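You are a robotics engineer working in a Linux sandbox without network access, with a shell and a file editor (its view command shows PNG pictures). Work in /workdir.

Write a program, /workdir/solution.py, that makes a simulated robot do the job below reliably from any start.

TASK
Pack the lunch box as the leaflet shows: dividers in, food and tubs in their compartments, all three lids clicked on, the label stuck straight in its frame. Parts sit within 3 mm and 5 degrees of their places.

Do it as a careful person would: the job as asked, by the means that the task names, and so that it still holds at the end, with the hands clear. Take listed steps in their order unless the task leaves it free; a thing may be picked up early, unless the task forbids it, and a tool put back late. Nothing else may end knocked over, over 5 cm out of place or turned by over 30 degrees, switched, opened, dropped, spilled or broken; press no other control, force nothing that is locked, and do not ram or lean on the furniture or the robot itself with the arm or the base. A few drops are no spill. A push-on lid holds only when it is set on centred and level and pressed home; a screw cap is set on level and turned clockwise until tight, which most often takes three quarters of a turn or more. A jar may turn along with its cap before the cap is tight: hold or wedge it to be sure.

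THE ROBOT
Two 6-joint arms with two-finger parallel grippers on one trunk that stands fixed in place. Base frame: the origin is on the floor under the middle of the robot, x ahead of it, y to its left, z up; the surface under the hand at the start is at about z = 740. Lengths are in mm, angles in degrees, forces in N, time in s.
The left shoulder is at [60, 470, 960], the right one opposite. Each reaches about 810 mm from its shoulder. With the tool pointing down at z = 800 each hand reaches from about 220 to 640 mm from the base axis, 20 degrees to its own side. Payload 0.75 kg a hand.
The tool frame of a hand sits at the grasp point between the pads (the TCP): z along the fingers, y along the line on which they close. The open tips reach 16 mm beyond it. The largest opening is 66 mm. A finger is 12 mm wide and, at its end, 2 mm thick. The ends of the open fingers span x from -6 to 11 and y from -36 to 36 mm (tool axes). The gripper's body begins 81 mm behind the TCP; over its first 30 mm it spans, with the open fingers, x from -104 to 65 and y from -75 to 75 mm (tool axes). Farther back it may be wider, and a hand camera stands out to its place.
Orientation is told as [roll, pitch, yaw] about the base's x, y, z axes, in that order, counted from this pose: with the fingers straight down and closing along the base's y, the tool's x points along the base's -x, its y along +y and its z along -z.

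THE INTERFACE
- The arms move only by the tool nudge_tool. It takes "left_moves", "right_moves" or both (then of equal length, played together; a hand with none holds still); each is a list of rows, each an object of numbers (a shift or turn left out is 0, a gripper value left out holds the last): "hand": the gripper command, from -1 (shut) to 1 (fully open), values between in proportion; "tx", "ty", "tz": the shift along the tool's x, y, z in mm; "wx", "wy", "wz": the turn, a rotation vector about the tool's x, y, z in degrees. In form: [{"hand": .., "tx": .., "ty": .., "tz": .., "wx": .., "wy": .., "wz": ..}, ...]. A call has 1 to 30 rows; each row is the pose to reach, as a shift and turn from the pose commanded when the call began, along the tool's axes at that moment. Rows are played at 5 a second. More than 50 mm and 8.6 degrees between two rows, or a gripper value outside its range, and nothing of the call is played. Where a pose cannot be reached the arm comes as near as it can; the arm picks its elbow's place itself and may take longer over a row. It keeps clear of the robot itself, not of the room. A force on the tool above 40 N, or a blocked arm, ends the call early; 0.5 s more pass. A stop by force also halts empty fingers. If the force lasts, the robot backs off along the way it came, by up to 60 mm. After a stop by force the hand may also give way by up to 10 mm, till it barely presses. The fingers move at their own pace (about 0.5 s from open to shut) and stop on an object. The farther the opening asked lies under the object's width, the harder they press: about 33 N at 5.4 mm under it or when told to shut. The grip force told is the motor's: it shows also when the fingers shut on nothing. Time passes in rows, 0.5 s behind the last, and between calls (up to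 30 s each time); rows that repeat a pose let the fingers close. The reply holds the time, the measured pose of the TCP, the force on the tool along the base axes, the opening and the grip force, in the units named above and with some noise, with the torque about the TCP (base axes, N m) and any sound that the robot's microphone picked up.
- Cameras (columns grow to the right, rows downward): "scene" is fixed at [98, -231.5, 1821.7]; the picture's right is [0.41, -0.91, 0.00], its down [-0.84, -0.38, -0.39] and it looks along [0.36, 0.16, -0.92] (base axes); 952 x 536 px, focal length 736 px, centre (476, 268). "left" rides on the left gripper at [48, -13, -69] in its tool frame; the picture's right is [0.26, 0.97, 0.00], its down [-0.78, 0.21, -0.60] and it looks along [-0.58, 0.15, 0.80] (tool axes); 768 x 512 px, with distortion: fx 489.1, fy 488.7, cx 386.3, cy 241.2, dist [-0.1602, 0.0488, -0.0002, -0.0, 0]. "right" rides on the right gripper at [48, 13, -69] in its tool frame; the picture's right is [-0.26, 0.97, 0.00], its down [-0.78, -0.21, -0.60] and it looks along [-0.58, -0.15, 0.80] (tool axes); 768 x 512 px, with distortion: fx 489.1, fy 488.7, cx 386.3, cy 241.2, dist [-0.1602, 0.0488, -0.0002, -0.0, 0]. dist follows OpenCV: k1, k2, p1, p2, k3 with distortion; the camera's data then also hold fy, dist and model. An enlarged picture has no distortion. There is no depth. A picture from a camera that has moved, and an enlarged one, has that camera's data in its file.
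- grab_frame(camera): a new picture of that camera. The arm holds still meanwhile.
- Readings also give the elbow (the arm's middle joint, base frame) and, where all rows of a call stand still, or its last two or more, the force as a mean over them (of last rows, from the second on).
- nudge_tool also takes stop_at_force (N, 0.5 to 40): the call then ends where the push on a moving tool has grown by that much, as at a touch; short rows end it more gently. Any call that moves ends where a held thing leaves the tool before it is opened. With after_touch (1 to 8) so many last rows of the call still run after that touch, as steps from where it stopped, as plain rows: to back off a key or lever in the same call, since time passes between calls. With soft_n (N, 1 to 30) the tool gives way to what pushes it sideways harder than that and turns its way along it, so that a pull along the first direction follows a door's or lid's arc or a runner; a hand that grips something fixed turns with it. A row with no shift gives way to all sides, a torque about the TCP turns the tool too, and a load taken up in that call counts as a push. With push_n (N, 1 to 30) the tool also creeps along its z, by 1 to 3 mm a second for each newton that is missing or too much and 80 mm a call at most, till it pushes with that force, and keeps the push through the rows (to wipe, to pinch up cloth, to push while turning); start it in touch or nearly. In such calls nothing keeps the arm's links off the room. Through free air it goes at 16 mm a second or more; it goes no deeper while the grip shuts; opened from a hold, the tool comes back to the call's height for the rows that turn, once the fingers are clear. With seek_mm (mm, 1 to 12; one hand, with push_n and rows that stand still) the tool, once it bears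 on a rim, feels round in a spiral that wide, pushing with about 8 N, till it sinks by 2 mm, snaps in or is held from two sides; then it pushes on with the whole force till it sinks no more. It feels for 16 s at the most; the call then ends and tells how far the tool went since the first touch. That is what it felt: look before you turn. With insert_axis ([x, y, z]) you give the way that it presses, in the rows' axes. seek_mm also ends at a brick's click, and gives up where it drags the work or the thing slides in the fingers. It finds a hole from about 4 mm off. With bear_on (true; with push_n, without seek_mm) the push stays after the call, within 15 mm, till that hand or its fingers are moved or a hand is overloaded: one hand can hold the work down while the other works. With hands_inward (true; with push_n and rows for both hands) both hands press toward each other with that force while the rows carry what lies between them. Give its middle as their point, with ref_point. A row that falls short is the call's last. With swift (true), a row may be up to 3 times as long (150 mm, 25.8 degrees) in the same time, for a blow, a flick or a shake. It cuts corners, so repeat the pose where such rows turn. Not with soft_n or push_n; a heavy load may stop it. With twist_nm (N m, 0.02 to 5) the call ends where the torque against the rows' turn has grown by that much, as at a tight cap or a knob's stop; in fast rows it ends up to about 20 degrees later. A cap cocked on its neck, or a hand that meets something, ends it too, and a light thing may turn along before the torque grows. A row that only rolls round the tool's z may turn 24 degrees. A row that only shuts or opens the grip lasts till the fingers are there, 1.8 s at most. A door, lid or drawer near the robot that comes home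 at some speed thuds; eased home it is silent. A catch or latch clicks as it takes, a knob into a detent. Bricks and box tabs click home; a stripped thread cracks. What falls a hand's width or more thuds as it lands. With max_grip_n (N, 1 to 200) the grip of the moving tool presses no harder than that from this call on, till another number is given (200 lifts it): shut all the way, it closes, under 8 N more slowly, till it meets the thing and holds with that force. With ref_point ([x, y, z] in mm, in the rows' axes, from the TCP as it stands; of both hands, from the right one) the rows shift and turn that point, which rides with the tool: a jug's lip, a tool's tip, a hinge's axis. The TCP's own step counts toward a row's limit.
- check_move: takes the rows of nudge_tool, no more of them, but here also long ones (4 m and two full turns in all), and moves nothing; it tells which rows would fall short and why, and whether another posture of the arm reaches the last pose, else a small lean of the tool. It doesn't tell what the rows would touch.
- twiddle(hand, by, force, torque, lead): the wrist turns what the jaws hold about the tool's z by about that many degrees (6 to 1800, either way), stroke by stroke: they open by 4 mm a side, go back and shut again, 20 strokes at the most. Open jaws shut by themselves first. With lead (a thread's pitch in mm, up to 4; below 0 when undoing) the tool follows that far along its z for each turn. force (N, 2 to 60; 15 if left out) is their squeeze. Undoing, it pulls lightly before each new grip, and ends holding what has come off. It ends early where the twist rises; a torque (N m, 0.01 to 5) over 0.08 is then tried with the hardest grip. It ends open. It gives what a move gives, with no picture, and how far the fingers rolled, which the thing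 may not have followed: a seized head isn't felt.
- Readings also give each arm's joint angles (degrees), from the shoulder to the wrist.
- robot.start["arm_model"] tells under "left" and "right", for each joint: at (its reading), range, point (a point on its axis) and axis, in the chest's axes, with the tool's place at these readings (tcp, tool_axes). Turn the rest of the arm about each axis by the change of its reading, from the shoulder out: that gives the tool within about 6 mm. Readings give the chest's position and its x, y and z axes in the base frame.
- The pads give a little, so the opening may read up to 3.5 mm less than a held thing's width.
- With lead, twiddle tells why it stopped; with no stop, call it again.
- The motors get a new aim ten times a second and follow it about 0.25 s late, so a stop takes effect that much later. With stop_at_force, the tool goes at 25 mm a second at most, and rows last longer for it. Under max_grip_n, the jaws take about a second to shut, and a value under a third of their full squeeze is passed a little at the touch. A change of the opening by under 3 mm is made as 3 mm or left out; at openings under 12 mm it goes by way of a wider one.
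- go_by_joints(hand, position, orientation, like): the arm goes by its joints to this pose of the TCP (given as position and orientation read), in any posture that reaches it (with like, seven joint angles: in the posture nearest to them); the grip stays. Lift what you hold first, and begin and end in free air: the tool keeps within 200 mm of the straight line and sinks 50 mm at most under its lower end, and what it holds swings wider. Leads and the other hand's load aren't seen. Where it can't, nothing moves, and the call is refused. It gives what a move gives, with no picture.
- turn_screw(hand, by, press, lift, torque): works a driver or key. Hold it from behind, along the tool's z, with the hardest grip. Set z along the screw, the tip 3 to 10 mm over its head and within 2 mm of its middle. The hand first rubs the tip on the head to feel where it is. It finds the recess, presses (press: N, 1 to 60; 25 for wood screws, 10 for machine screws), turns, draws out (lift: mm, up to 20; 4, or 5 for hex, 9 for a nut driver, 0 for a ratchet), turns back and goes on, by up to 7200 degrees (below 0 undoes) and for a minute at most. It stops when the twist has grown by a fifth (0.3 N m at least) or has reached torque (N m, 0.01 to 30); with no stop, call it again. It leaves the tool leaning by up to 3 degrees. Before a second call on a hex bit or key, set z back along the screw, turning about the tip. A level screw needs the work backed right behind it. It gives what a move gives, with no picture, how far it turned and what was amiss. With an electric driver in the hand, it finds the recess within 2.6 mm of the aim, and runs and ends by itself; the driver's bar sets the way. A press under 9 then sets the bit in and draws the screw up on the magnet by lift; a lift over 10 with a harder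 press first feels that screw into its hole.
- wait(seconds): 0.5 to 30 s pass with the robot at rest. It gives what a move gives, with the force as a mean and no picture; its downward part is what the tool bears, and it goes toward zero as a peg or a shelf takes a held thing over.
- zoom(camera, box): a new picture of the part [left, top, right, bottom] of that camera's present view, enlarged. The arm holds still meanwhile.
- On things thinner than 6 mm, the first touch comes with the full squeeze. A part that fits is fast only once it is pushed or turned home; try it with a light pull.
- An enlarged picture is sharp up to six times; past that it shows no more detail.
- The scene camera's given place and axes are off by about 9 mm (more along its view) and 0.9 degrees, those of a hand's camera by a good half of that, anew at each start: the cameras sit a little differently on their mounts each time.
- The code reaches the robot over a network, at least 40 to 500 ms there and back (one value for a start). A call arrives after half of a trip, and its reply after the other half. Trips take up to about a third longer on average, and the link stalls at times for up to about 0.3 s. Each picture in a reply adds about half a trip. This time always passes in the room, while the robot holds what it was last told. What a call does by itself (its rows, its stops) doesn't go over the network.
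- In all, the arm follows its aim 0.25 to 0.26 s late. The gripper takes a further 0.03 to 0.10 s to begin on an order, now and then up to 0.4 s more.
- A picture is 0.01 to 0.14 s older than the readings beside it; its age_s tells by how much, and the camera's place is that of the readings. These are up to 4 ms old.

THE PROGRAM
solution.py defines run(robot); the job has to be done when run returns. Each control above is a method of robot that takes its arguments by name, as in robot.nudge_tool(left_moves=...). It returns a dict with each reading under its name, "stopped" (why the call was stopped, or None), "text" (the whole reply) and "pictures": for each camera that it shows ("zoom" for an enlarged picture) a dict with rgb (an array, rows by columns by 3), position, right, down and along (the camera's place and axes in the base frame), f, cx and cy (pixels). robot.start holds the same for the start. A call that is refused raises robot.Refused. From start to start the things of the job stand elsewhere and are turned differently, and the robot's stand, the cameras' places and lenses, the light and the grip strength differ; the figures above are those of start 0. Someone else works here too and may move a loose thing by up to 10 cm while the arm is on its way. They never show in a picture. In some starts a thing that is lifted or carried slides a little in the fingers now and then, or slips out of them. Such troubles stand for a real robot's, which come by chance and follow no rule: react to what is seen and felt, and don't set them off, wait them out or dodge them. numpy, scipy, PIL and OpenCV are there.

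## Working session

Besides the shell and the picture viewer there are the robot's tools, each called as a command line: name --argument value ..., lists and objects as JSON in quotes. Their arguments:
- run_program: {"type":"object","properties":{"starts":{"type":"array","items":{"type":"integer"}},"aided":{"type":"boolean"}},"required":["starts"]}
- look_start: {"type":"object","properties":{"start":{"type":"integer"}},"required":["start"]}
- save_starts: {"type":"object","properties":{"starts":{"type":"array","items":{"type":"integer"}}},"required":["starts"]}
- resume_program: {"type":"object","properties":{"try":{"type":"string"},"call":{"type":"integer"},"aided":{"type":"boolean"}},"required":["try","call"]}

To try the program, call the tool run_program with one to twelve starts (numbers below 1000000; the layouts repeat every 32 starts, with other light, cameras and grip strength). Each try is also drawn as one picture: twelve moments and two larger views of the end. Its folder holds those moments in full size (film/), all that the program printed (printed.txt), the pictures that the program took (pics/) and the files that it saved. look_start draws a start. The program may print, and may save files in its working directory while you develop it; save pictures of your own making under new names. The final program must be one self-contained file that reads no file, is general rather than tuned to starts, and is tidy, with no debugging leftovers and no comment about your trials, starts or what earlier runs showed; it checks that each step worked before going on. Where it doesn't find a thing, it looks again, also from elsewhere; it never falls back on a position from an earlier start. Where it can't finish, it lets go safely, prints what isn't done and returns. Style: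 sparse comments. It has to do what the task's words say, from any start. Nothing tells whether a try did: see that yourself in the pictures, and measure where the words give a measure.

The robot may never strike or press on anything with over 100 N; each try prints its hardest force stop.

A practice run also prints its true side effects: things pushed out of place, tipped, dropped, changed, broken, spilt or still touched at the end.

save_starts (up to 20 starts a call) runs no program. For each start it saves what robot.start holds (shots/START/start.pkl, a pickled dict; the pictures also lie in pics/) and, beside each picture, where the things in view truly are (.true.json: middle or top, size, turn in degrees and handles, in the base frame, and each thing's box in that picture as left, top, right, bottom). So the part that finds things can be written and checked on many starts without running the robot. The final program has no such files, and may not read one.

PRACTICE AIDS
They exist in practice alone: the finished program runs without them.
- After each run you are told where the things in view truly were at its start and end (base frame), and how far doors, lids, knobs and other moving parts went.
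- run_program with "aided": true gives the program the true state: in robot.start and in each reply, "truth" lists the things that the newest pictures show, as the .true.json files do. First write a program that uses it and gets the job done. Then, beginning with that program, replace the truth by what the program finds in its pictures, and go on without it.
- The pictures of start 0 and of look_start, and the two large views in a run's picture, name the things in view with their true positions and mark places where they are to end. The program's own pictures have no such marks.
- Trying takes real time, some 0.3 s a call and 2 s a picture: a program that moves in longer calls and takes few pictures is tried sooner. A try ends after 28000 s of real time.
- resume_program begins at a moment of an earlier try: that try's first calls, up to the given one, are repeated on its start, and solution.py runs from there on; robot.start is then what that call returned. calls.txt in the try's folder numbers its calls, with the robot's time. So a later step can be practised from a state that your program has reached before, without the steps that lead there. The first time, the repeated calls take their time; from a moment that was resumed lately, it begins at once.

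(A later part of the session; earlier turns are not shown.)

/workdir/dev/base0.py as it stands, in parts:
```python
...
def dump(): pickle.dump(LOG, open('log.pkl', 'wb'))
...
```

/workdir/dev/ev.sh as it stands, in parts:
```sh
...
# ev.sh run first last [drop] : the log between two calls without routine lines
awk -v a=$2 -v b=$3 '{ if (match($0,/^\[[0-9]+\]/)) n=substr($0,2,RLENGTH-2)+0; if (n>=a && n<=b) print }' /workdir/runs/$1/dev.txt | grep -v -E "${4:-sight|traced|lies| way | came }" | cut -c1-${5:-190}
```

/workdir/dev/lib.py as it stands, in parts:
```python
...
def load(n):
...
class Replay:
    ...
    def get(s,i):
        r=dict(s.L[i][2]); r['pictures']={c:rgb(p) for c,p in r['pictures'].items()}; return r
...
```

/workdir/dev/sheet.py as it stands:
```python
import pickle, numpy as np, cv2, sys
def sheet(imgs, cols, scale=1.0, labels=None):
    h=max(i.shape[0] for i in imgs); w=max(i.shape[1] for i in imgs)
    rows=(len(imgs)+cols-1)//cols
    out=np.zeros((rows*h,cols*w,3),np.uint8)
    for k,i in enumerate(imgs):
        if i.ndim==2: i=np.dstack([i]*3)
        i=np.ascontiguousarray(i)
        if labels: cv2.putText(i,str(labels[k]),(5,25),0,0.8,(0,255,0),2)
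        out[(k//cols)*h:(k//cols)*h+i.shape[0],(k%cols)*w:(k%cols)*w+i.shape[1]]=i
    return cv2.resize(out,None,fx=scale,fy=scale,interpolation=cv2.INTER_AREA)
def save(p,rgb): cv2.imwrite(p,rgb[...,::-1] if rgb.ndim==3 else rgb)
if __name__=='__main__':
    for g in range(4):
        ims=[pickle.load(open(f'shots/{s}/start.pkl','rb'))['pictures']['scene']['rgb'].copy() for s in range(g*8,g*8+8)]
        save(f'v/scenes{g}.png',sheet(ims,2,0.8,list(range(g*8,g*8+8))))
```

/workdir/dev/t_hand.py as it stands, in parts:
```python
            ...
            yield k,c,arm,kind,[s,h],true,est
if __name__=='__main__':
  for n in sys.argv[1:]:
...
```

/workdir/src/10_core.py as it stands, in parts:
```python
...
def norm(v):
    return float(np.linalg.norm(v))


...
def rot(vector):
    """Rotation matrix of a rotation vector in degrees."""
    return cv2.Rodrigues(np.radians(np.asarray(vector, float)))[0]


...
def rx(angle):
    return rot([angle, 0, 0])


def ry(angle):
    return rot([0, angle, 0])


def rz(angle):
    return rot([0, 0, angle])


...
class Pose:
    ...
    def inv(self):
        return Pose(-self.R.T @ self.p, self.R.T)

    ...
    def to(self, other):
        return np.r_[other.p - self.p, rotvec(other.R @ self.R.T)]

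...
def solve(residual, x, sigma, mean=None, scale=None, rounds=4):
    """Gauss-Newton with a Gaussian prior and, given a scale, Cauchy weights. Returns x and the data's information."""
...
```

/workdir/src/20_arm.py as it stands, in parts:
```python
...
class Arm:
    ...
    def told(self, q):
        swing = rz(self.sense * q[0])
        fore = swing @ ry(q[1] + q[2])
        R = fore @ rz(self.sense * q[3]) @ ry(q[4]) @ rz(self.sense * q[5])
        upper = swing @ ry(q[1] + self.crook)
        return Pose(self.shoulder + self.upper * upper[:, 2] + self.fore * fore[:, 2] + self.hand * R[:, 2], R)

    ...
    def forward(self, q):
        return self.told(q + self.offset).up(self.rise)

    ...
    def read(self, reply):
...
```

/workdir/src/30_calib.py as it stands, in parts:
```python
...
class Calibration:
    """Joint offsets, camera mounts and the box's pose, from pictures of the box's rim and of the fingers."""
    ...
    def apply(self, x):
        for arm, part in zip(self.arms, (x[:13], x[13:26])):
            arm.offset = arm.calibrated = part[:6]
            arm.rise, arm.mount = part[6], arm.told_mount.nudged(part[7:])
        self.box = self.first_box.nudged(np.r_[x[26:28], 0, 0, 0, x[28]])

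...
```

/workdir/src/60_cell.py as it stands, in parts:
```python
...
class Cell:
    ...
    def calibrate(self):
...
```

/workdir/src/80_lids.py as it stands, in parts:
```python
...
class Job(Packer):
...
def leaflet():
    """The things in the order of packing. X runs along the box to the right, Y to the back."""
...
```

View /workdir/v/a.png

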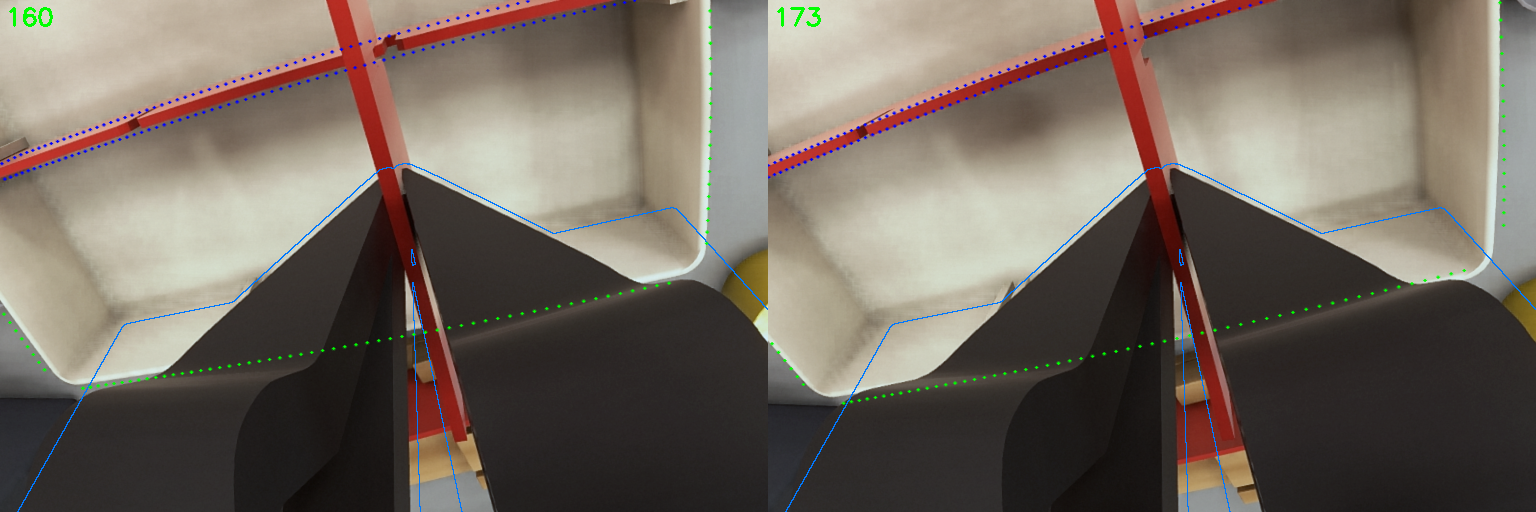

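```bash
cd /workdir && grep -H "calibration" runs/04[12]_*/dev.txt | sed 's/runs\///; s/\/dev.txt//' | python3 -c "
import sys,re,numpy as np
np.set_printoptions(precision=1,suppress=True,linewidth=200)
for l in sys.stdin:
    m=re.findall(r'\[([^\[\]]*)\]',l); x=np.array(m[1].split(),float); e=np.array(m[2].split(),float)
    print(l[:11],x[:7],x[13:20],x[26:],e)
"; cat > dev/t_cal.py <<'EOF'
exec(open('/workdir/dev/lib.py').read())
def dbg(*a): pass
for n in sys.argv[1:]:
    R=Replay(n); c=Job(R,leaflet()); keep=[]
    _fit=Calibration.fit
    def fit(s,arm,shots):
        keep.append(s); return _fit(s,arm,shots)
    Calibration.fit=fit
    try: c.calibrate()
    except Done as e: print(e)
    Calibration.fit=_fit
    s=keep[-1]; s.apply(s.x); print(n,s.x); out=[]
    for (arm,key),(q,seen,axes,weight) in s.sightings.items():
        def res(d):
            e=seen.to(s.box.inv()*arm.forward(q+d)*arm.mount); return weight@np.r_[axes@e[:3],axes@e[3:]]
        d=solve(res,np.zeros(6),[.3,.3,.3,1,1,1])[0]
        print(arm.side,key,q.round(0),'d',d,'%.1f -> %.1f'%(norm(res(0*d)),norm(res(d))))
    pickle.dump(([(a.side,k,q,seen.p,seen.R,axes,w) for (a,k),(q,seen,axes,w) in s.sightings.items()],s.x),open('/tmp/cal_%s.pkl'%n,'wb'))
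EOF
python3 dev/t_cal.py 042_start17 042_start3
```

```text
041_start11 [-0.6 -0.1  0.1  1.3  0.5 -1.6  0.3] [-0.3  0.  -0.1  0.4  1.2  1.8 -0.1] [-9.5 -7.2 -0.9] [1.6 1.6 1.9 1.5 1.  0.6 2.1 1.4 0.9 1.4 1.1 0.2 1.9 1.1]
041_start17 [ 2.1  0.3  0.3 -6.5 -0.9  2.2  1.1] [-1.2  0.1 -0.1  3.8 -0.  -1.1  1.1] [19.9 -6.5 -1.1] [12.3  2.8  9.5  7.2  2.8  2.4 12.2  1.2  1.9  4.1  2.6  2.   3.2  2.4  3.9  1.8]
041_start18 [-1.  -0.1 -0.1  1.1  2.7  1.7  0.3] [ 1.1 -0.1  0.1 -0.7 -2.  -0.1 -0.1] [ 0.  -4.7 -0.2] [3.  2.8 3.5 3.1 1.8 2.3 3.  0.8 0.5 0.6 0.3 0.7 0.7 0.7 3.  1.4]
041_start2: [ 0.9 -0.1  0.4 -1.4 -2.  -2.1  1.1] [-0.3 -0.  -0.3  0.1  0.4 -0.2 -0.4] [-9.7  9.1  1.1] [1.3 1.4 2.9 2.6 1.4 0.8 1.9 0.9 1.2 0.7 0.8 1.2 1.4 1.5 2.7 1.4]
041_start21 [-1.  -0.   0.   1.9  0.2 -0.3  0.5] [ 0.2  0.3 -0.5 -0.1 -0.1 -1.8  0.4] [10.9  9.3 -0.4] [3.3 1.  3.5 4.2 1.5 1.5 4.2 1.  0.7 0.9 0.5 1.4 0.9 2.2 2.  1.7]
041_start26 [-2.5 -0.3  0.3  4.6  1.8 -3.3  1. ] [-0.5 -0.2  0.3  2.2 -0.5  1.9 -0.3] [  6.3 -34.7  -2.3] [1.3 1.5 1.8 2.5 2.2 1.1 1.  1.1 1.6 1.  0.9 2.2 1.3 1.2 1.1 2.7]
041_start3: [ 0.7  0.   0.  -0.4  0.5  3.2  0.7] [-1.1 -0.3  0.3  1.6  3.2 -3.8  0.4] [6.1 1.5 0.8] [1.8 1.1 1.6 3.3 1.1 1.9 0.6 2.9 3.  5.  1.7 1.6 3.8 1.9 1.7 2.3]
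041_start31 [-1.8 -0.1  0.5  2.7 -0.4 -4.1  1.1] [-0.2  0.1  0.2  0.4 -1.9  3.1  1.4] [ 33.5 -12.9  -1.1] [3.4 3.  8.9 8.6 3.8 4.8 7.3 1.9 1.5 4.4 2.6 2.6 3.4 0.5 1.5 1.2]
041_start37 [ 1.6 -0.   0.  -1.  -1.   0.2  0.5] [-1.  -0.4  0.2 -0.   3.9 -2.1  0.4] [-0.7 15.9  0.6] [ 0.6  1.2  1.6  1.5  1.9  0.7  2.7  1.5  1.   1.9  3.  55.4  1.5  1.4  1.3  3.5]
041_start46 [ 0.2  0.2 -0.7 -0.1  0.6  0.6 -0.6] [-0.1 -0.  -0.4  0.5  0.6  3.6 -0.2] [  0.7 -12.3  -0.8] [1.1 1.6 2.8 2.8 1.9 1.2 3.3 0.7 0.4 1.7 0.6 1.6 1.1 1.1 1.1 2.1]
041_start8: [-1.6 -0.3  0.3  4.5 -0.1 -2.1  0.5] [-0.2 -0.3  0.4 -0.2  0.1 -2.5  0.1] [-15.4   8.7   0.7] [1.4 1.8 1.2 1.9 1.1 2.5 3.1 1.9 2.1 1.3 2.  1.8 1.  0.8 0.6 1.5]
042_start12 [-1.2 -0.1  0.1  3.4  0.1 -2.8  1.2] [-1.  -0.4  0.5  2.   0.5  0.2  0.3] [ -0.6 -14.5  -1.2] [0.9 1.3 2.5 4.9 1.4 1.2 2.7 0.9 2.7 1.4 2.3 0.8 2.3 0.6 1.4 2.6]
042_start16 [-0.3 -0.4  0.5  0.8 -0.7 -1.8  0.8] [-0.5 -0.1 -0.   1.4  0.2  0.6  0.2] [-13.4 -16.8   0.8] [1.  1.3 0.8 0.9 0.4 1.3 0.8 0.8 1.2 0.5 1.2 0.9 0.7 1.2 1.6 1.9]
042_start17 [ 2.1  0.3  0.3 -6.6 -0.9  2.2  1.4] [-1.2  0.2 -0.1  3.9  0.  -1.1  1.2] [19.9 -6.6 -1.1] [12.9  2.7 10.5  6.8  2.6  2.6 12.6  1.4  1.2  3.7  2.2  2.3  3.4  2.6  3.8  2.1]
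042_start17 [ 2.1  0.7  0.  -6.4 -0.7  2.1  1. ] [-1.2  0.2 -0.1  3.9 -0.  -1.1  1.2] [19.8 -6.8 -1.1] [10.6  4.4  4.4  2.7  9.3 11.9  8.5  1.8  0.9  4.8  1.6  1.8  2.7  1.8  1.8  2.1]
042_start2: [ 0.9 -0.1  0.4 -1.4 -2.  -2.1  0.9] [-0.2 -0.  -0.3  0.   0.5 -0.2 -0.4] [-9.8  9.   1.1] [2.  1.3 3.3 2.4 1.3 0.8 1.8 0.7 1.1 1.3 0.6 1.  2.4 1.1 2.6 1.2]
042_start23 [ 1.2  0.5 -0.4 -3.  -0.4  0.5  0.6] [ 1.7  0.8 -0.7 -4.1 -0.8 -1.8  0.7] [ 15.3 -13.5  -1.5] [2.6 4.9 5.2 7.7 5.  3.5 6.6 4.4 5.5 4.8 7.2 3.9 1.4 3.2 1.8]
042_start26 [-2.5 -0.3  0.3  4.6  1.8 -3.2  0.8] [-0.5 -0.2  0.3  2.2 -0.5  1.9 -0.4] [  6.  -34.6  -2.3] [0.6 1.3 1.8 2.8 1.7 0.8 0.7 0.6 1.6 1.2 1.  2.8 1.1 1.1 1.1 2.8]
042_start28 [ 1.5  0.2 -0.3 -4.4  1.6  1.4 -0. ] [-0.8 -0.3 -0.   3.   0.8 -0.6  0.7] [-10.7 -13.7  -0.6] [2.9 1.8 3.6 2.  1.9 2.6 2.1 1.1 0.9 0.8 0.9 0.8 0.6 0.8 1.6 1.6]
042_start29 [-0.2 -0.1 -0.   0.7 -0.8  3.2  1. ] [ 1.2  0.6 -0.4 -3.3 -1.3 -4.2  0.3] [-1.  -7.7 -0.1] [17.   1.3  2.4  1.6  2.4  1.6  3.   3.2  2.8  1.6  5.1  2.5  3.6  2.1  1.2  1.4]
042_start3: [ 0.7  0.1  0.  -0.4  0.5  3.2  0.8] [-1.1 -0.3  0.3  1.6  3.3 -3.8  0.2] [5.8 1.5 0.8] [1.9 1.4 1.3 3.  0.9 2.2 0.5 2.9 2.9 5.7 1.8 2.  3.4 1.4 1.6 1.8]
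042_start37 [ 1.5 -0.1  0.  -1.  -1.   0.2  0.4] [-1.  -0.3  0.2 -0.1  3.9 -2.   0.5] [-0.6 15.7  0.6] [ 0.5  0.8  1.6  1.4  1.6  0.8  2.7  1.2  1.2  2.   2.8 53.5  1.2  1.8  1.2  3.5]
042_start46 [ 0.1  0.2 -0.7 -0.1  0.6  0.6 -0.6] [-0.1 -0.  -0.4  0.5  0.6  3.6 -0.3] [  0.9 -12.4  -0.8] [0.9 2.3 2.8 3.  2.1 1.6 3.1 0.5 0.3 1.5 0.5 1.5 1.  0.5 1.1 2.4]
042_start8: [-1.6 -0.3  0.3  4.5 -0.1 -2.1  0.5] [-0.2 -0.3  0.5 -0.2  0.  -2.5  0.2] [-15.4   8.8   0.7] [1.  1.9 1.4 2.3 1.3 1.9 3.4 2.3 2.9 1.5 2.  1.8 1.5 0.7 1.1 1.5]
042_start17 [ 2.07  0.69  0.02 -6.43 -0.68  2.1   1.02  6.16 -2.43 -0.75 -0.51 -0.2   0.49 -1.22  0.17 -0.12  3.86 -0.01 -1.09  1.22  8.95 -1.2  -2.29  0.21  0.05 -0.14 19.81 -6.81 -1.11]
right 0 [  35.   38.   66.   19.   86. -135.] d [ 0.12 -0.31  0.06 -0.13 -0.17  0.23] 10.6 -> 0.8
right 1 [  62.   39.   63.  -22.   95. -100.] d [ 0.14  0.08  0.01 -0.08  0.24  0.19] 4.4 -> 0.1
right 2 [ 65.   8. 115. -35.  55. -44.] d [ 0.    0.06  0.09 -0.18  0.11  0.02] 4.4 -> 0.1
right 3 [ 61.  48.  48. -10. 113.   5.] d [ 0.12  0.06  0.03 -0.09  0.05  0.22] 2.7 -> 0.1
right 4 [ 45.  -3. 131.  26.  29.  18.] d [ 0.38 -0.27  0.24 -1.37 -0.64  1.4 ] 9.3 -> 2.1
right 5 [31. 46. 53. 35. 99. 97.] d [ 0.29 -0.44  0.09 -0.36 -0.34  0.25] 11.9 -> 0.9
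right 6 [ 68.  25.  90. -23.  66. 150.] d [ 0.07  0.22  0.12 -0.41  0.28  0.23] 8.5 -> 0.2
left 0 [  64.   38.   69.  -12.   42. -116.] d [ 0.06  0.05 -0.01 -0.16 -0.01  0.17] 1.8 -> 0.1
left 1 [ 62.  44.  54. -10.  62. -77.] d [ 0.01 -0.04  0.05 -0.02 -0.03  0.01] 0.9 -> 0.2
left 2 [ 50.  52.  43.  25.  77. -19.] d [-0.04 -0.06 -0.1   0.09  0.09  0.08] 4.8 -> 0.2
left 3 [63. 46. 51. -1. 68.  2.] d [ 0.01  0.09 -0.18 -0.05  0.12  0.04] 1.6 -> 0.7
left 4 [61. 37. 70. 11. 48. 31.] d [-0.05  0.02  0.04  0.04 -0.07 -0.02] 1.8 -> 0.1
left 5 [ 73.  49.  48. -17.  62.  93.] d [ 0.05  0.01  0.06 -0.03  0.04 -0.04] 2.7 -> 0.2
left 6 [ 60.  42.  58.  14.  49. 117.] d [ 0.06 -0.08  0.11 -0.15 -0.11  0.1 ] 1.8 -> 0.6
042_start3 [ 0.67  0.06  0.02 -0.4   0.48  3.16  0.8   7.62 -1.86 -3.7  -0.53  0.1  -0.36 -1.07 -0.33  0.27  1.6   3.26 -3.82  0.22 -2.21  3.31  4.42  0.28 -0.29 -0.31  5.84  1.53  0.82]
right 0 [ 64.  39.  67. -27.  91. -96.] d [ 0.04 -0.03  0.15 -0.03 -0.07  0.09] 1.9 -> 0.3
right 1 [ 32.  49.  48.  13. 106. -97.] d [ 0.02 -0.03 -0.01 -0.07  0.08  0.03] 1.4 -> 0.0
right 2 [ 65.   8. 116. -42.  54. -41.] d [ 0.    0.04  0.    0.02 -0.04 -0.01] 1.3 -> 0.0
right 3 [ 27.   8. 118.  34.  53. -44.] d [-0.15  0.07 -0.14 -0.08  0.18  0.02] 3.0 -> 0.3
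right 4 [34. 18. 95. 28. 62. 95.] d [-0.   -0.01 -0.03 -0.03  0.02  0.05] 0.9 -> 0.1
right 5 [32. 45. 54. 29. 97. 99.] d [ 0.08 -0.04 -0.04 -0.15  0.04  0.02] 2.2 -> 0.1
right 6 [ 69.  25.  90. -30.  65. 153.] d [-0.   -0.01 -0.    0.01 -0.03 -0.02] 0.5 -> 0.0
left 0 [  65.   40.   66.  -12.   44. -116.] d [-0.08 -0.04  0.04  0.35 -0.04 -0.4 ] 2.9 -> 0.4
left 1 [ 63.  44.  54. -10.  62. -77.] d [-0.11 -0.13  0.21  0.17 -0.05 -0.14] 2.9 -> 0.9
left 2 [ 51.  53.  41.  25.  78. -18.] d [-0.08 -0.12  0.28 -0.1   0.1   0.01] 5.7 -> 1.2
left 3 [64. 46. 51. -1. 69.  1.] d [-0.03  0.08 -0.13  0.03  0.01 -0.  ] 1.8 -> 0.5
left 4 [62. 37. 71. 11. 47. 31.] d [-0.09  0.07 -0.08  0.24  0.03 -0.29] 2.0 -> 0.3
left 5 [ 73.  49.  49. -17.  61.  93.] d [-0.02 -0.06 -0.02  0.07 -0.06 -0.01] 3.4 -> 0.1
left 6 [ 60.  43.  58.  13.  49. 117.] d [-0.02  0.01 -0.01  0.01  0.   -0.14] 1.4 -> 0.1
```

```bash
cd /workdir && cat > dev/t_cal.py <<'EOF'
exec(open('/workdir/dev/lib.py').read())
def dbg(*a): pass
for n in sys.argv[1:]:
    R=Replay(n); c=Job(R,leaflet()); keep=[]
    _fit=Calibration.fit
    def fit(s,arm,shots):
        keep.append(s); return _fit(s,arm,shots)
    Calibration.fit=fit
    try: c.calibrate()
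    except Done as e: print(e)
    Calibration.fit=_fit
    for j,s in enumerate(keep[1::2]):
        for a in s.arms: a.robot=a.reply=None
        pickle.dump(s,open('/tmp/cal_%s_%d.pkl'%(n,j),'wb'))
    print(n,len(keep))
EOF
rm -f /tmp/cal_*; (python3 dev/t_cal.py 042_start17 042_start23 042_start29 042_start12 042_start28 042_start26 042_start8 > /tmp/c1.txt 2>&1 & python3 dev/t_cal.py 041_start31 041_start21 041_start18 042_start3 042_start37 042_start46 042_start2 041_start17 > /tmp/c2.txt 2>&1; wait); cat /tmp/c1.txt /tmp/c2.txt
```

```text
042_start17 4
042_start23 2
042_start29 2
042_start12 2
042_start28 2
042_start26 2
042_start8 2
041_start31 2
041_start21 2
041_start18 2
042_start3 2
042_start37 2
042_start46 2
042_start2 2
041_start17 2
```

```bash
cd /workdir && cat > dev/t_cal2.py <<'EOF'
exec(open('/workdir/dev/lib.py').read())
def dbg(*a): pass
def fk(arm,q,e):
    q=q+arm.offset
    g=lambda k:e.get(k,0.0)
    q0=q.copy()
    wrist=arm.upper*np.sin(np.radians(q[1]+arm.crook))+arm.fore*np.sin(np.radians(q[1]+q[2]))
    fore=arm.fore*np.sin(np.radians(q[1]+q[2]))
    T=arm.told(q); hz=[(arm.told(q+d)([10,0,-110])[2]-T([10,0,-110])[2])/0.01 for d in 0.01*np.eye(6)]; hz=np.degrees(hz)/100
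    for j in range(6):
        q[j]+=g('gain%d'%j)*(q0[j]-[50,30,80,0,70,0][j])/50+g('sag%d'%j)*hz[j]/[1,4,3,1,1,0.1][j]+g('sign%d'%j)*np.tanh(hz[j]/[1,1,1,.05,.05,.01][j])
    swing=rot([g('basex'),g('basey'),0])@rz(arm.sense*q[0])@rx(g('twist1'))
    F=swing@ry(q[1])@rx(g('twist2'))@rz(g('twist2z'))@ry(q[2])@rx(g('twist3'))
    R=F@rz(arm.sense*q[3])@rx(g('twist4'))@ry(q[4])@rx(g('twist5'))@rz(arm.sense*q[5])
    U=swing@ry(q[1]+arm.crook)
    return Pose(arm.shoulder+[g('x'),g('y'),arm.rise]+(arm.upper+3*g('upper'))*U[:,2]+(arm.fore+3*g('fore'))*F[:,2]+arm.hand*R[:,2]+3*g('side')*swing[:,1],R)
names=['%s%d'%(a,j) for a in('gain','sag','sign') for j in range(6)]+['basex','basey','twist1','twist2','twist2z','twist3','twist4','twist5','upper','fore','side']
rows=[]
def fit(s,arm,extra,sig=1.0):
    k=s.arms.index(arm); S=[v for (a,_),v in s.sightings.items() if a is arm]
    def res(y):
        x=s.x.copy(); x[13*k:13*k+13]=y[:13]; x[26:]=y[13:16]; s.apply(x); e=dict(zip(extra,y[16:])); out=[]
        for q,seen,axes,w in S:
            d=seen.to(s.box.inv()*fk(arm,q,e)*arm.mount); out.append(w@np.r_[axes@d[:3],axes@d[3:]])
        seen,w=s.mounts[arm]; out.append(w@seen.to(arm.mount))
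        return np.array(out).ravel()
    y=np.r_[s.x[13*k:13*k+13],s.x[26:],np.zeros(len(extra))]
    y=solve(res,y,[3,1,1,5,3,4,2,6,6,6,.7,.7,.7,30,30,3]+[sig]*len(extra),scale=5.0,rounds=3)[0]
    r=res(y); return np.sum(25*np.log(1+r**2/25)),y
if __name__=='__main__':
  for f in sorted(glob.glob('/tmp/cal_*.pkl')):
    s=pickle.load(open(f,'rb'))
    for arm in s.arms:
        base,y=fit(s,arm,[])
        if base<45: print(f[9:-4],arm.side,'%.0f'%base); continue
        r=sorted([(fit(s,arm,[n]),n) for n in names],key=lambda t:t[0][0])
        print(f[9:-4],arm.side,'%.0f'%base,y[:6].round(1),' '.join('%s %.0f (%.2f)'%(n,c,y[-1]) for (c,y),n in r[:5]))
EOF
python3 dev/t_cal2.py
```

```text
041_start17_0 right 238 [ 2.1  0.5  0.2 -6.6 -0.9  1.6] basey 33 (-1.08) basex 57 (-1.07) twist1 157 (-1.16) side 183 (2.19) twist3 196 (0.51)
041_start17_0 left 40
041_start18_0 right 60 [-0.4 -0.  -0.2  1.1  2.7  1.7] basey 30 (0.49) basex 45 (0.26) gain3 57 (-0.12) sag3 57 (-0.18) sag2 57 (-0.61)
041_start18_0 left 4
041_start21_0 right 59 [-0.5  0.   0.   1.8  0.2 -0.4] basey 16 (-0.53) twist1 43 (-0.34) basex 44 (-0.27) gain3 47 (0.21) sign4 48 (-0.16)
041_start21_0 left 8
041_start31_0 right 179 [ 0.4 -0.2  0.6  2.7 -0.5 -4.1] basey 14 (-0.84) basex 86 (-0.96) twist1 116 (-0.83) side 125 (1.88) twist2z 140 (-0.61)
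041_start31_0 left 44
042_start12_0 right 28
042_start12_0 left 17
042_start17_0 right 243 [ 2.1  0.5  0.2 -6.6 -1.   1.6] basey 29 (-1.12) basex 57 (-1.10) twist1 167 (-1.15) side 193 (2.09) twist3 205 (0.48)
042_start17_0 left 39
042_start17_1 right 260 [ 2.1  0.6  0.1 -6.6 -0.8  1.5] basey 31 (-1.09) basex 56 (-1.17) twist1 175 (-1.06) side 194 (2.33) twist3 217 (0.42)
042_start17_1 left 36
042_start23_0 right 66 [ 1.7  0.2 -0.2 -3.1 -0.5 -0.4] basey 23 (-0.40) basex 35 (-0.55) twist1 53 (-0.33) twist3 55 (0.20) twist2 58 (-0.13)
042_start23_0 left 80 [ 0.7  0.4 -0.1 -4.  -0.9 -2.4] basey 32 (-0.53) basex 44 (0.78) twist3 73 (-0.34) twist2z 75 (0.28) twist1 75 (0.30)
042_start26_0 right 13
042_start26_0 left 8
042_start28_0 right 43
042_start28_0 left 2
042_start29_0 right 90 [-0.  -0.2  0.1  0.7 -0.8  3. ] basey 76 (0.31) twist1 85 (0.22) basex 85 (0.25) twist2 85 (0.09) sign4 87 (-0.06)
042_start29_0 left 54 [ 0.6  0.6 -0.3 -3.2 -1.3 -4.4] basey 16 (-0.57) basex 29 (0.77) sag4 52 (0.29) twist1 53 (0.27) twist4 53 (0.16)
042_start2_0 right 32
042_start2_0 left 11
042_start37_0 right 9
042_start37_0 left 333 [-0.3 -0.1 -0.1 -0.1  3.8 -1.9] basey 321 (0.60) gain3 328 (-0.26) sag3 329 (-0.29) sign3 330 (-0.06) gain5 330 (-0.08)
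042_start3_0 right 18
042_start3_0 left 47 [-0.2  0.2 -0.3  1.5  3.3 -3.4] basey 37 (0.43) twist1 38 (-0.69) side 39 (1.11) twist5 39 (0.43) twist3 39 (0.46)
042_start46_0 right 38
042_start46_0 left 9
042_start8_0 right 21
042_start8_0 left 17
```

```bash
cd /workdir && cat > dev/t_cal3.py <<'EOF'
__name__='x'
exec(open('/workdir/dev/t_cal2.py').read())
import collections
gain=collections.defaultdict(list)
for f in sorted(glob.glob('/tmp/cal_*.pkl')):
    s=pickle.load(open(f,'rb'))
    for arm in s.arms:
        base,y=fit(s,arm,[]); c1,y1=fit(s,arm,['basey']); c,y=fit(s,arm,['basex','basey'])
        r=sorted([(fit(s,arm,['basex','basey',n]),n) for n in names if 'base' not in n],key=lambda t:t[0][0])
        for (cc,_),n in r: gain[n].append(c-cc)
        print(f[9:-4],arm.side[0],'%.0f %.0f %.0f'%(base,c1,c),y[:7].round(1),y[13:16].round(1),'tilt',y[16:].round(2),' '.join('%s %.0f (%.2f)'%(n,c,y[-1]) for (c,y),n in r[:2]))
print(sorted([(round(np.mean(v),1),n) for n,v in gain.items()])[::-1])
EOF
python3 dev/t_cal3.py
```

```text
041_start17_0 r 238 33 17 [ 2.2  0.6  0.1 -6.  -0.8  1.6  0.9] [19.7 -6.1 -0.7] tilt [-0.51 -0.73] twist3 13 (0.14) twist1 15 (-0.19)
041_start17_0 l 40 23 23 [-0.7  0.2  0.2  4.2 -0.1 -1.1  1.1] [13.3 -9.2 -1.6] tilt [ 0.05 -0.46] fore 21 (0.42) gain0 21 (0.18)
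041_start18_0 r 60 30 30 [-0.5 -0.4 -0.2  0.9  2.7  1.6  0.8] [-2.3 -1.3  0.5] tilt [-0.03  0.52] gain0 28 (-0.09) fore 28 (-0.17)
041_start18_0 l 4 4 4 [ 0.7 -0.1  0.3 -0.6 -2.1  0.1  0.2] [ 4.  -1.6  0.4] tilt [ 0.02 -0.21] sign3 1 (0.10) sag3 1 (0.52)
041_start21_0 r 59 16 15 [-0.4  0.7  0.   2.   0.1 -0.3  1.5] [ 8.8 12.6  0.1] tilt [ 0.1  -0.61] side 14 (-0.22) fore 14 (-0.16)
041_start21_0 l 8 8 8 [ 0.4  0.4 -1.  -0.2  0.1 -2.1  0.3] [ 7.5  6.6 -0.9] tilt [0.11 0.28] sign3 6 (0.08) sag3 6 (0.36)
041_start31_0 r 179 14 13 [ 0.6  0.6  0.4  3.1 -0.5 -3.6  1.9] [15.9 -1.9  0.7] tilt [ 0.11 -0.89] side 9 (0.47) sag3 10 (0.29)
041_start31_0 l 44 28 28 [ 0.4  0.1  0.3  0.6 -1.9  3.3  1.1] [ 28.2 -15.3  -1.4] tilt [ 0.01 -0.27] upper 18 (-0.55) gain1 22 (-0.16)
042_start12_0 r 28 16 10 [ 0.1 -0.   0.1  3.3  0.  -2.5  1.2] [-7.  -7.3 -0.1] tilt [0.27 0.08] twist1 6 (0.19) side 7 (-0.32)
042_start12_0 l 17 15 15 [-1.1 -0.2  0.3  1.9  0.4  0.8  1.1] [  2.2 -14.3  -0.6] tilt [ 0.04 -0.13] side 13 (0.69) twist2 14 (0.14)
042_start17_0 r 243 29 13 [ 2.2  0.6  0.2 -5.9 -0.8  1.6  1. ] [19.6 -6.1 -0.7] tilt [-0.51 -0.77] twist3 11 (0.11) twist2z 12 (-0.14)
042_start17_0 l 39 25 25 [-0.7  0.2  0.1  4.2 -0.1 -1.1  1.4] [13.6 -9.5 -1.6] tilt [ 0.11 -0.39] fore 21 (0.57) gain0 22 (0.24)
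042_start17_1 r 260 31 16 [ 2.2  0.6  0.1 -5.9 -0.8  1.7  1.1] [19.6 -6.  -0.7] tilt [-0.53 -0.75] sag1 14 (-0.21) gain1 15 (0.10)
042_start17_1 l 36 22 22 [-0.7  0.3  0.1  4.2 -0.1 -1.   1.5] [13.5 -9.7 -1.6] tilt [ 0.04 -0.45] fore 16 (0.71) gain1 16 (-0.25)
042_start23_0 r 66 23 22 [ 1.7  0.3 -0.3 -2.9 -0.5 -0.2 -0.1] [ 12.3 -11.5  -0.4] tilt [-0.16 -0.33] sag3 14 (0.41) fore 16 (-0.41)
042_start23_0 l 80 32 30 [ 0.9  0.2  0.1 -3.7 -0.9 -2.  -0.5] [22.  -7.4 -0.9] tilt [ 0.27 -0.42] upper 29 (0.32) gain1 29 (0.13)
042_start26_0 r 13 13 9 [ 0.4 -0.   0.3  4.6  1.8 -3.   1. ] [ -6.1 -17.3   0.3] tilt [ 0.23 -0.16] twist1 6 (0.17) twist4 6 (-0.10)
042_start26_0 l 8 7 7 [-1.  -0.2  0.4  2.1 -0.8  2.9  1.3] [ 14.6 -30.6  -0.9] tilt [ 0.21 -0.14] twist2 6 (-0.10) sign5 6 (0.07)
042_start28_0 r 43 42 27 [ 1.3 -0.4 -0.4 -4.3  1.6  1.3  0. ] [ -9.7 -15.1  -0.7] tilt [-0.39  0.49] side 21 (0.60) gain0 25 (-0.10)
042_start28_0 l 2 2 1 [-1.4 -0.3  0.1  2.8  0.8 -1.2  0.1] [-4.  -8.6 -0.4] tilt [-0.36  0.32] sag3 1 (0.13) gain3 1 (0.11)
042_start29_0 r 90 76 75 [-0.1 -0.4  0.1  0.5 -0.8  2.9  0.9] [-1.6 -7.1  0.4] tilt [-0.06  0.34] sag1 74 (0.14) gain1 75 (-0.06)
042_start29_0 l 54 16 15 [ 0.7  0.4 -0.2 -2.9 -1.3 -4.  -0.1] [ 3.7 -4.3  0.6] tilt [ 0.25 -0.47] twist4 13 (0.23) twist3 14 (0.21)
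042_start2_0 r 32 19 14 [-0.2 -0.2  0.4 -1.3 -2.  -2.1  1.2] [-4.1  3.2 -0.1] tilt [-0.25 -0.14] gain1 11 (-0.13) sag1 11 (0.20)
042_start2_0 l 11 9 9 [-0.1  0.1 -0.6 -0.   0.6 -0.3 -0.3] [-11.4   7.5   0.8] tilt [0.01 0.15] side 8 (0.44) sag2 8 (0.36)
042_start37_0 r 9 4 4 [ 0.4 -0.2  0.  -1.  -1.   0.3  0.2] [ 3.9 11.1 -0.7] tilt [-0.01  0.21] twist1 4 (-0.12) twist5 4 (0.10)
042_start37_0 l 333 321 316 [-0.5 -0.9 -0.1 -0.2  3.9 -2.6  1.1] [-6.5 12.5 -0.2] tilt [0.53 0.74] gain5 312 (-0.08) gain2 314 (0.18)
042_start3_0 r 18 15 13 [ 0.3  0.  -0.  -0.3  0.5  3.3  1. ] [ 8.3 -0.4  0.2] tilt [-0.16  0.01] sag1 10 (0.17) upper 11 (-0.19)
042_start3_0 l 47 37 36 [-0.3 -0.4 -0.1  1.2  3.3 -3.8  1.3] [-1.5 -3.5  0.1] tilt [0.18 0.52] side 30 (1.01) twist5 30 (0.39)
042_start46_0 r 38 11 11 [ 0.6 -0.1 -0.7 -0.2  0.6  0.4 -0.8] [-2.  -9.4 -0.2] tilt [0.02 0.4 ] sag3 8 (0.23) gain3 9 (0.13)
042_start46_0 l 9 7 6 [-0.5 -0.1 -0.7  0.4  0.7  3.6 -0.1] [  5.6 -10.8  -0.4] tilt [0.19 0.25] sign3 6 (0.02) sag3 6 (0.09)
042_start8_0 r 21 13 10 [-1.7  0.2  0.2  4.7 -0.1 -1.8  0.7] [-15.    9.4   0.4] tilt [ 0.19 -0.34] upper 7 (-0.26) sign3 9 (0.08)
042_start8_0 l 17 13 13 [-0.2 -0.2  0.2 -0.4 -0.  -2.4  1.3] [-14.1   8.3   0.9] tilt [0.03 0.28] gain0 10 (0.27) upper 11 (0.56)
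[(np.float64(1.2), 'fore'), (np.float64(1.1), 'side'), (np.float64(1.1), 'gain0'), (np.float64(1.0), 'gain1'), (np.float64(0.9), 'upper'), (np.float64(0.9), 'twist3'), (np.float64(0.9), 'twist1'), (np.float64(0.9), 'sag3'), (np.float64(0.8), 'sign3'), (np.float64(0.7), 'sag1'), (np.float64(0.7), 'gain3'), (np.float64(0.6), 'twist2z'), (np.float64(0.5), 'twist5'), (np.float64(0.5), 'twist4'), (np.float64(0.5), 'twist2'), (np.float64(0.4), 'gain5'), (np.float64(0.4), 'gain2'), (np.float64(0.3), 'sign5'), (np.float64(0.3), 'sign4'), (np.float64(0.3), 'sag5'), (np.float64(0.2), 'sag4'), (np.float64(0.2), 'sag2'), (np.float64(0.2), 'gain4'), (np.float64(0.0), 'sign2'), (np.float64(0.0), 'sign1'), (np.float64(0.0), 'sign0'), (np.float64(0.0), 'sag0')]
```

```bash
cd /workdir && cat > dev/t_cal4.py <<'EOF'
__name__='x'
exec(open('/workdir/dev/t_cal2.py').read())
def fit2(s,extra,sig):
    n=len(extra)
    def res(y):
        s.apply(y[:29]); out=[]
        for k,arm in enumerate(s.arms):
            e=dict(zip(extra,y[29+k*n:29+k*n+n]))
            for (a,_),(q,seen,axes,w) in s.sightings.items():
                if a is arm:
                    d=seen.to(s.box.inv()*fk(arm,q,e)*arm.mount); out.append(w@np.r_[axes@d[:3],axes@d[3:]])
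            seen,w=s.mounts[arm]; out.append(w@seen.to(arm.mount))
        return np.array(out).ravel()
    y=solve(res,np.r_[s.x,np.zeros(2*n)],2*[1.5,.5,.5,3,2,3,2,6,6,6,.7,.7,.7]+[30,30,3]+2*sig,scale=3.0,rounds=4)[0]
    r=res(y); return np.sum(9*np.log(1+r**2/9)),y
for f in sorted(glob.glob('/tmp/cal_*_0.pkl')):
    s=pickle.load(open(f,'rb')); n=f[9:-6]
    t=[x for x in load(n)[4][2]['truth'] if 'cream' in x['name']][0]['centre']
    out=[]
    for extra,sig in (([],[]),(['basex','basey'],[.4,.5]),(['basex','basey','x','y'],[.4,.5,2,2])):
        c,y=fit2(s,extra,sig); out.append('%.0f %s'%(c,(s.box.p-t)[:2].round(1)))
    print(n,' | '.join(out),y[29:].round(2),y[[0,1,2,6,13,14,15,19]].round(1))
EOF
python3 dev/t_cal4.py
```

```text
041_start17 217 [-0.6 -4.8] | 41 [-0.9 -4.4] | 39 [-0.2 -4.5] [-0.53 -0.7  -0.37  1.    0.09 -0.43  0.28 -0.97] [ 1.9  0.6  0.1  0.9 -1.4  0.1  0.2  1.2]
041_start18 59 [-5.2 -3.4] | 32 [-4.9 -3.5] | 32 [-4.8 -3.3] [ 0.01  0.46  0.22  0.03 -0.01 -0.13 -0.22 -0.01] [-0.9 -0.4 -0.2  0.9  1.1 -0.1  0.2 -0. ]
041_start21 62 [ 1.1 -1.1] | 23 [ 1.4 -1.1] | 23 [ 1.2 -1. ] [ 0.06 -0.56  0.08 -0.3   0.12  0.22 -0.13  0.26] [-1.   0.6  0.1  1.4  0.1  0.3 -0.7  0.5]
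041_start31 180 [ 6.4 -2.1] | 62 [ 5.1 -0.8] | 40 [ 3.5 -1. ] [ 0.01 -0.84  0.13 -1.79  0.02 -0.27 -0.26  1.84] [-1.3  0.5  0.4  1.8  0.1  0.1  0.3  0.9]
042_start12 57 [0.2 1.8] | 39 [0.1 1.7] | 25 [-1.5  1.9] [ 0.25  0.09  0.07 -1.99  0.   -0.11 -0.06  2.05] [-0.8 -0.1  0.1  1.2 -0.7 -0.2  0.3  1. ]
042_start17 216 [-0.5 -5. ] | 39 [-0.8 -4.7] | 37 [-0.2 -4.8] [-0.53 -0.74 -0.37  0.95  0.13 -0.37  0.28 -0.92] [ 1.9  0.6  0.2  1.  -1.4  0.2  0.   1.5]
042_start23 212 [ 0.4 -1.1] | 93 [-0.4 -0.1] | 49 [2.1 0.6] [-0.18 -0.32  0.05  3.01  0.25 -0.44 -0.13 -2.95] [ 0.9  0.3 -0.3 -0.1  1.3  0.2  0.  -0.4]
042_start26 36 [-3.3 -2.2] | 28 [-3.2 -2.5] | 17 [-5.1 -1.3] [ 0.2  -0.14  0.28 -2.24  0.01 -0.03 -0.3   2.39] [-1.9 -0.   0.3  0.9 -0.2 -0.1  0.4  0.7]
042_start28 46 [-4.  -3.4] | 30 [-3.8 -4. ] | 28 [-3.3 -3.4] [-0.34  0.41 -0.14  1.42 -0.24  0.2   0.19 -1.35] [ 1.2 -0.3 -0.4  0.1 -0.9 -0.3  0.   0.8]
042_start29 108 [ 2.4 -0.1] | 60 [1.9 0.7] | 57 [2.7 1. ] [ 0.03  0.3   0.15  0.95  0.25 -0.47 -0.15 -0.92] [-0.2 -0.3  0.   0.8  1.1  0.3 -0.1 -0.3]
042_start2 40 [3.2 0.8] | 22 [3.3 0.8] | 22 [3.2 0.7] [-0.22 -0.16 -0.13 -0.19  0.    0.15  0.17  0.16] [ 0.9 -0.1  0.4  1.2 -0.2 -0.  -0.5 -0.6]
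042_start37 196 [-1.7  3.9] | 167 [-0.8  2.8] | 167 [-1.3  2.7] [-0.    0.19 -0.28 -0.48  0.24  0.6   0.28  0.41] [ 1.4 -0.2  0.   0.2 -1.  -0.5 -0.1  1.4]
042_start3 74 [-4.4  2.9] | 47 [-3.9  2.6] | 45 [-4.7  2.3] [-0.15  0.   -0.22 -0.99 -0.03  0.41  0.19  0.98] [ 0.7  0.  -0.   1.  -0.9 -0.3 -0.   1. ]
042_start46 46 [1.1 0.5] | 16 [ 1.3 -0.1] | 16 [1.4 0. ] [ 0.04  0.38  0.03  0.24  0.13  0.22 -0.03 -0.18] [ 0.  -0.1 -0.7 -0.8 -0.1 -0.1 -0.6 -0.2]
042_start8 49 [0.2 2.2] | 31 [1.  1.9] | 23 [-0.1  2. ] [ 0.16 -0.31  0.17 -1.65 -0.03  0.26 -0.09  1.61] [-1.4  0.2  0.2  0.7 -0.1 -0.1  0.2  1.4]
```

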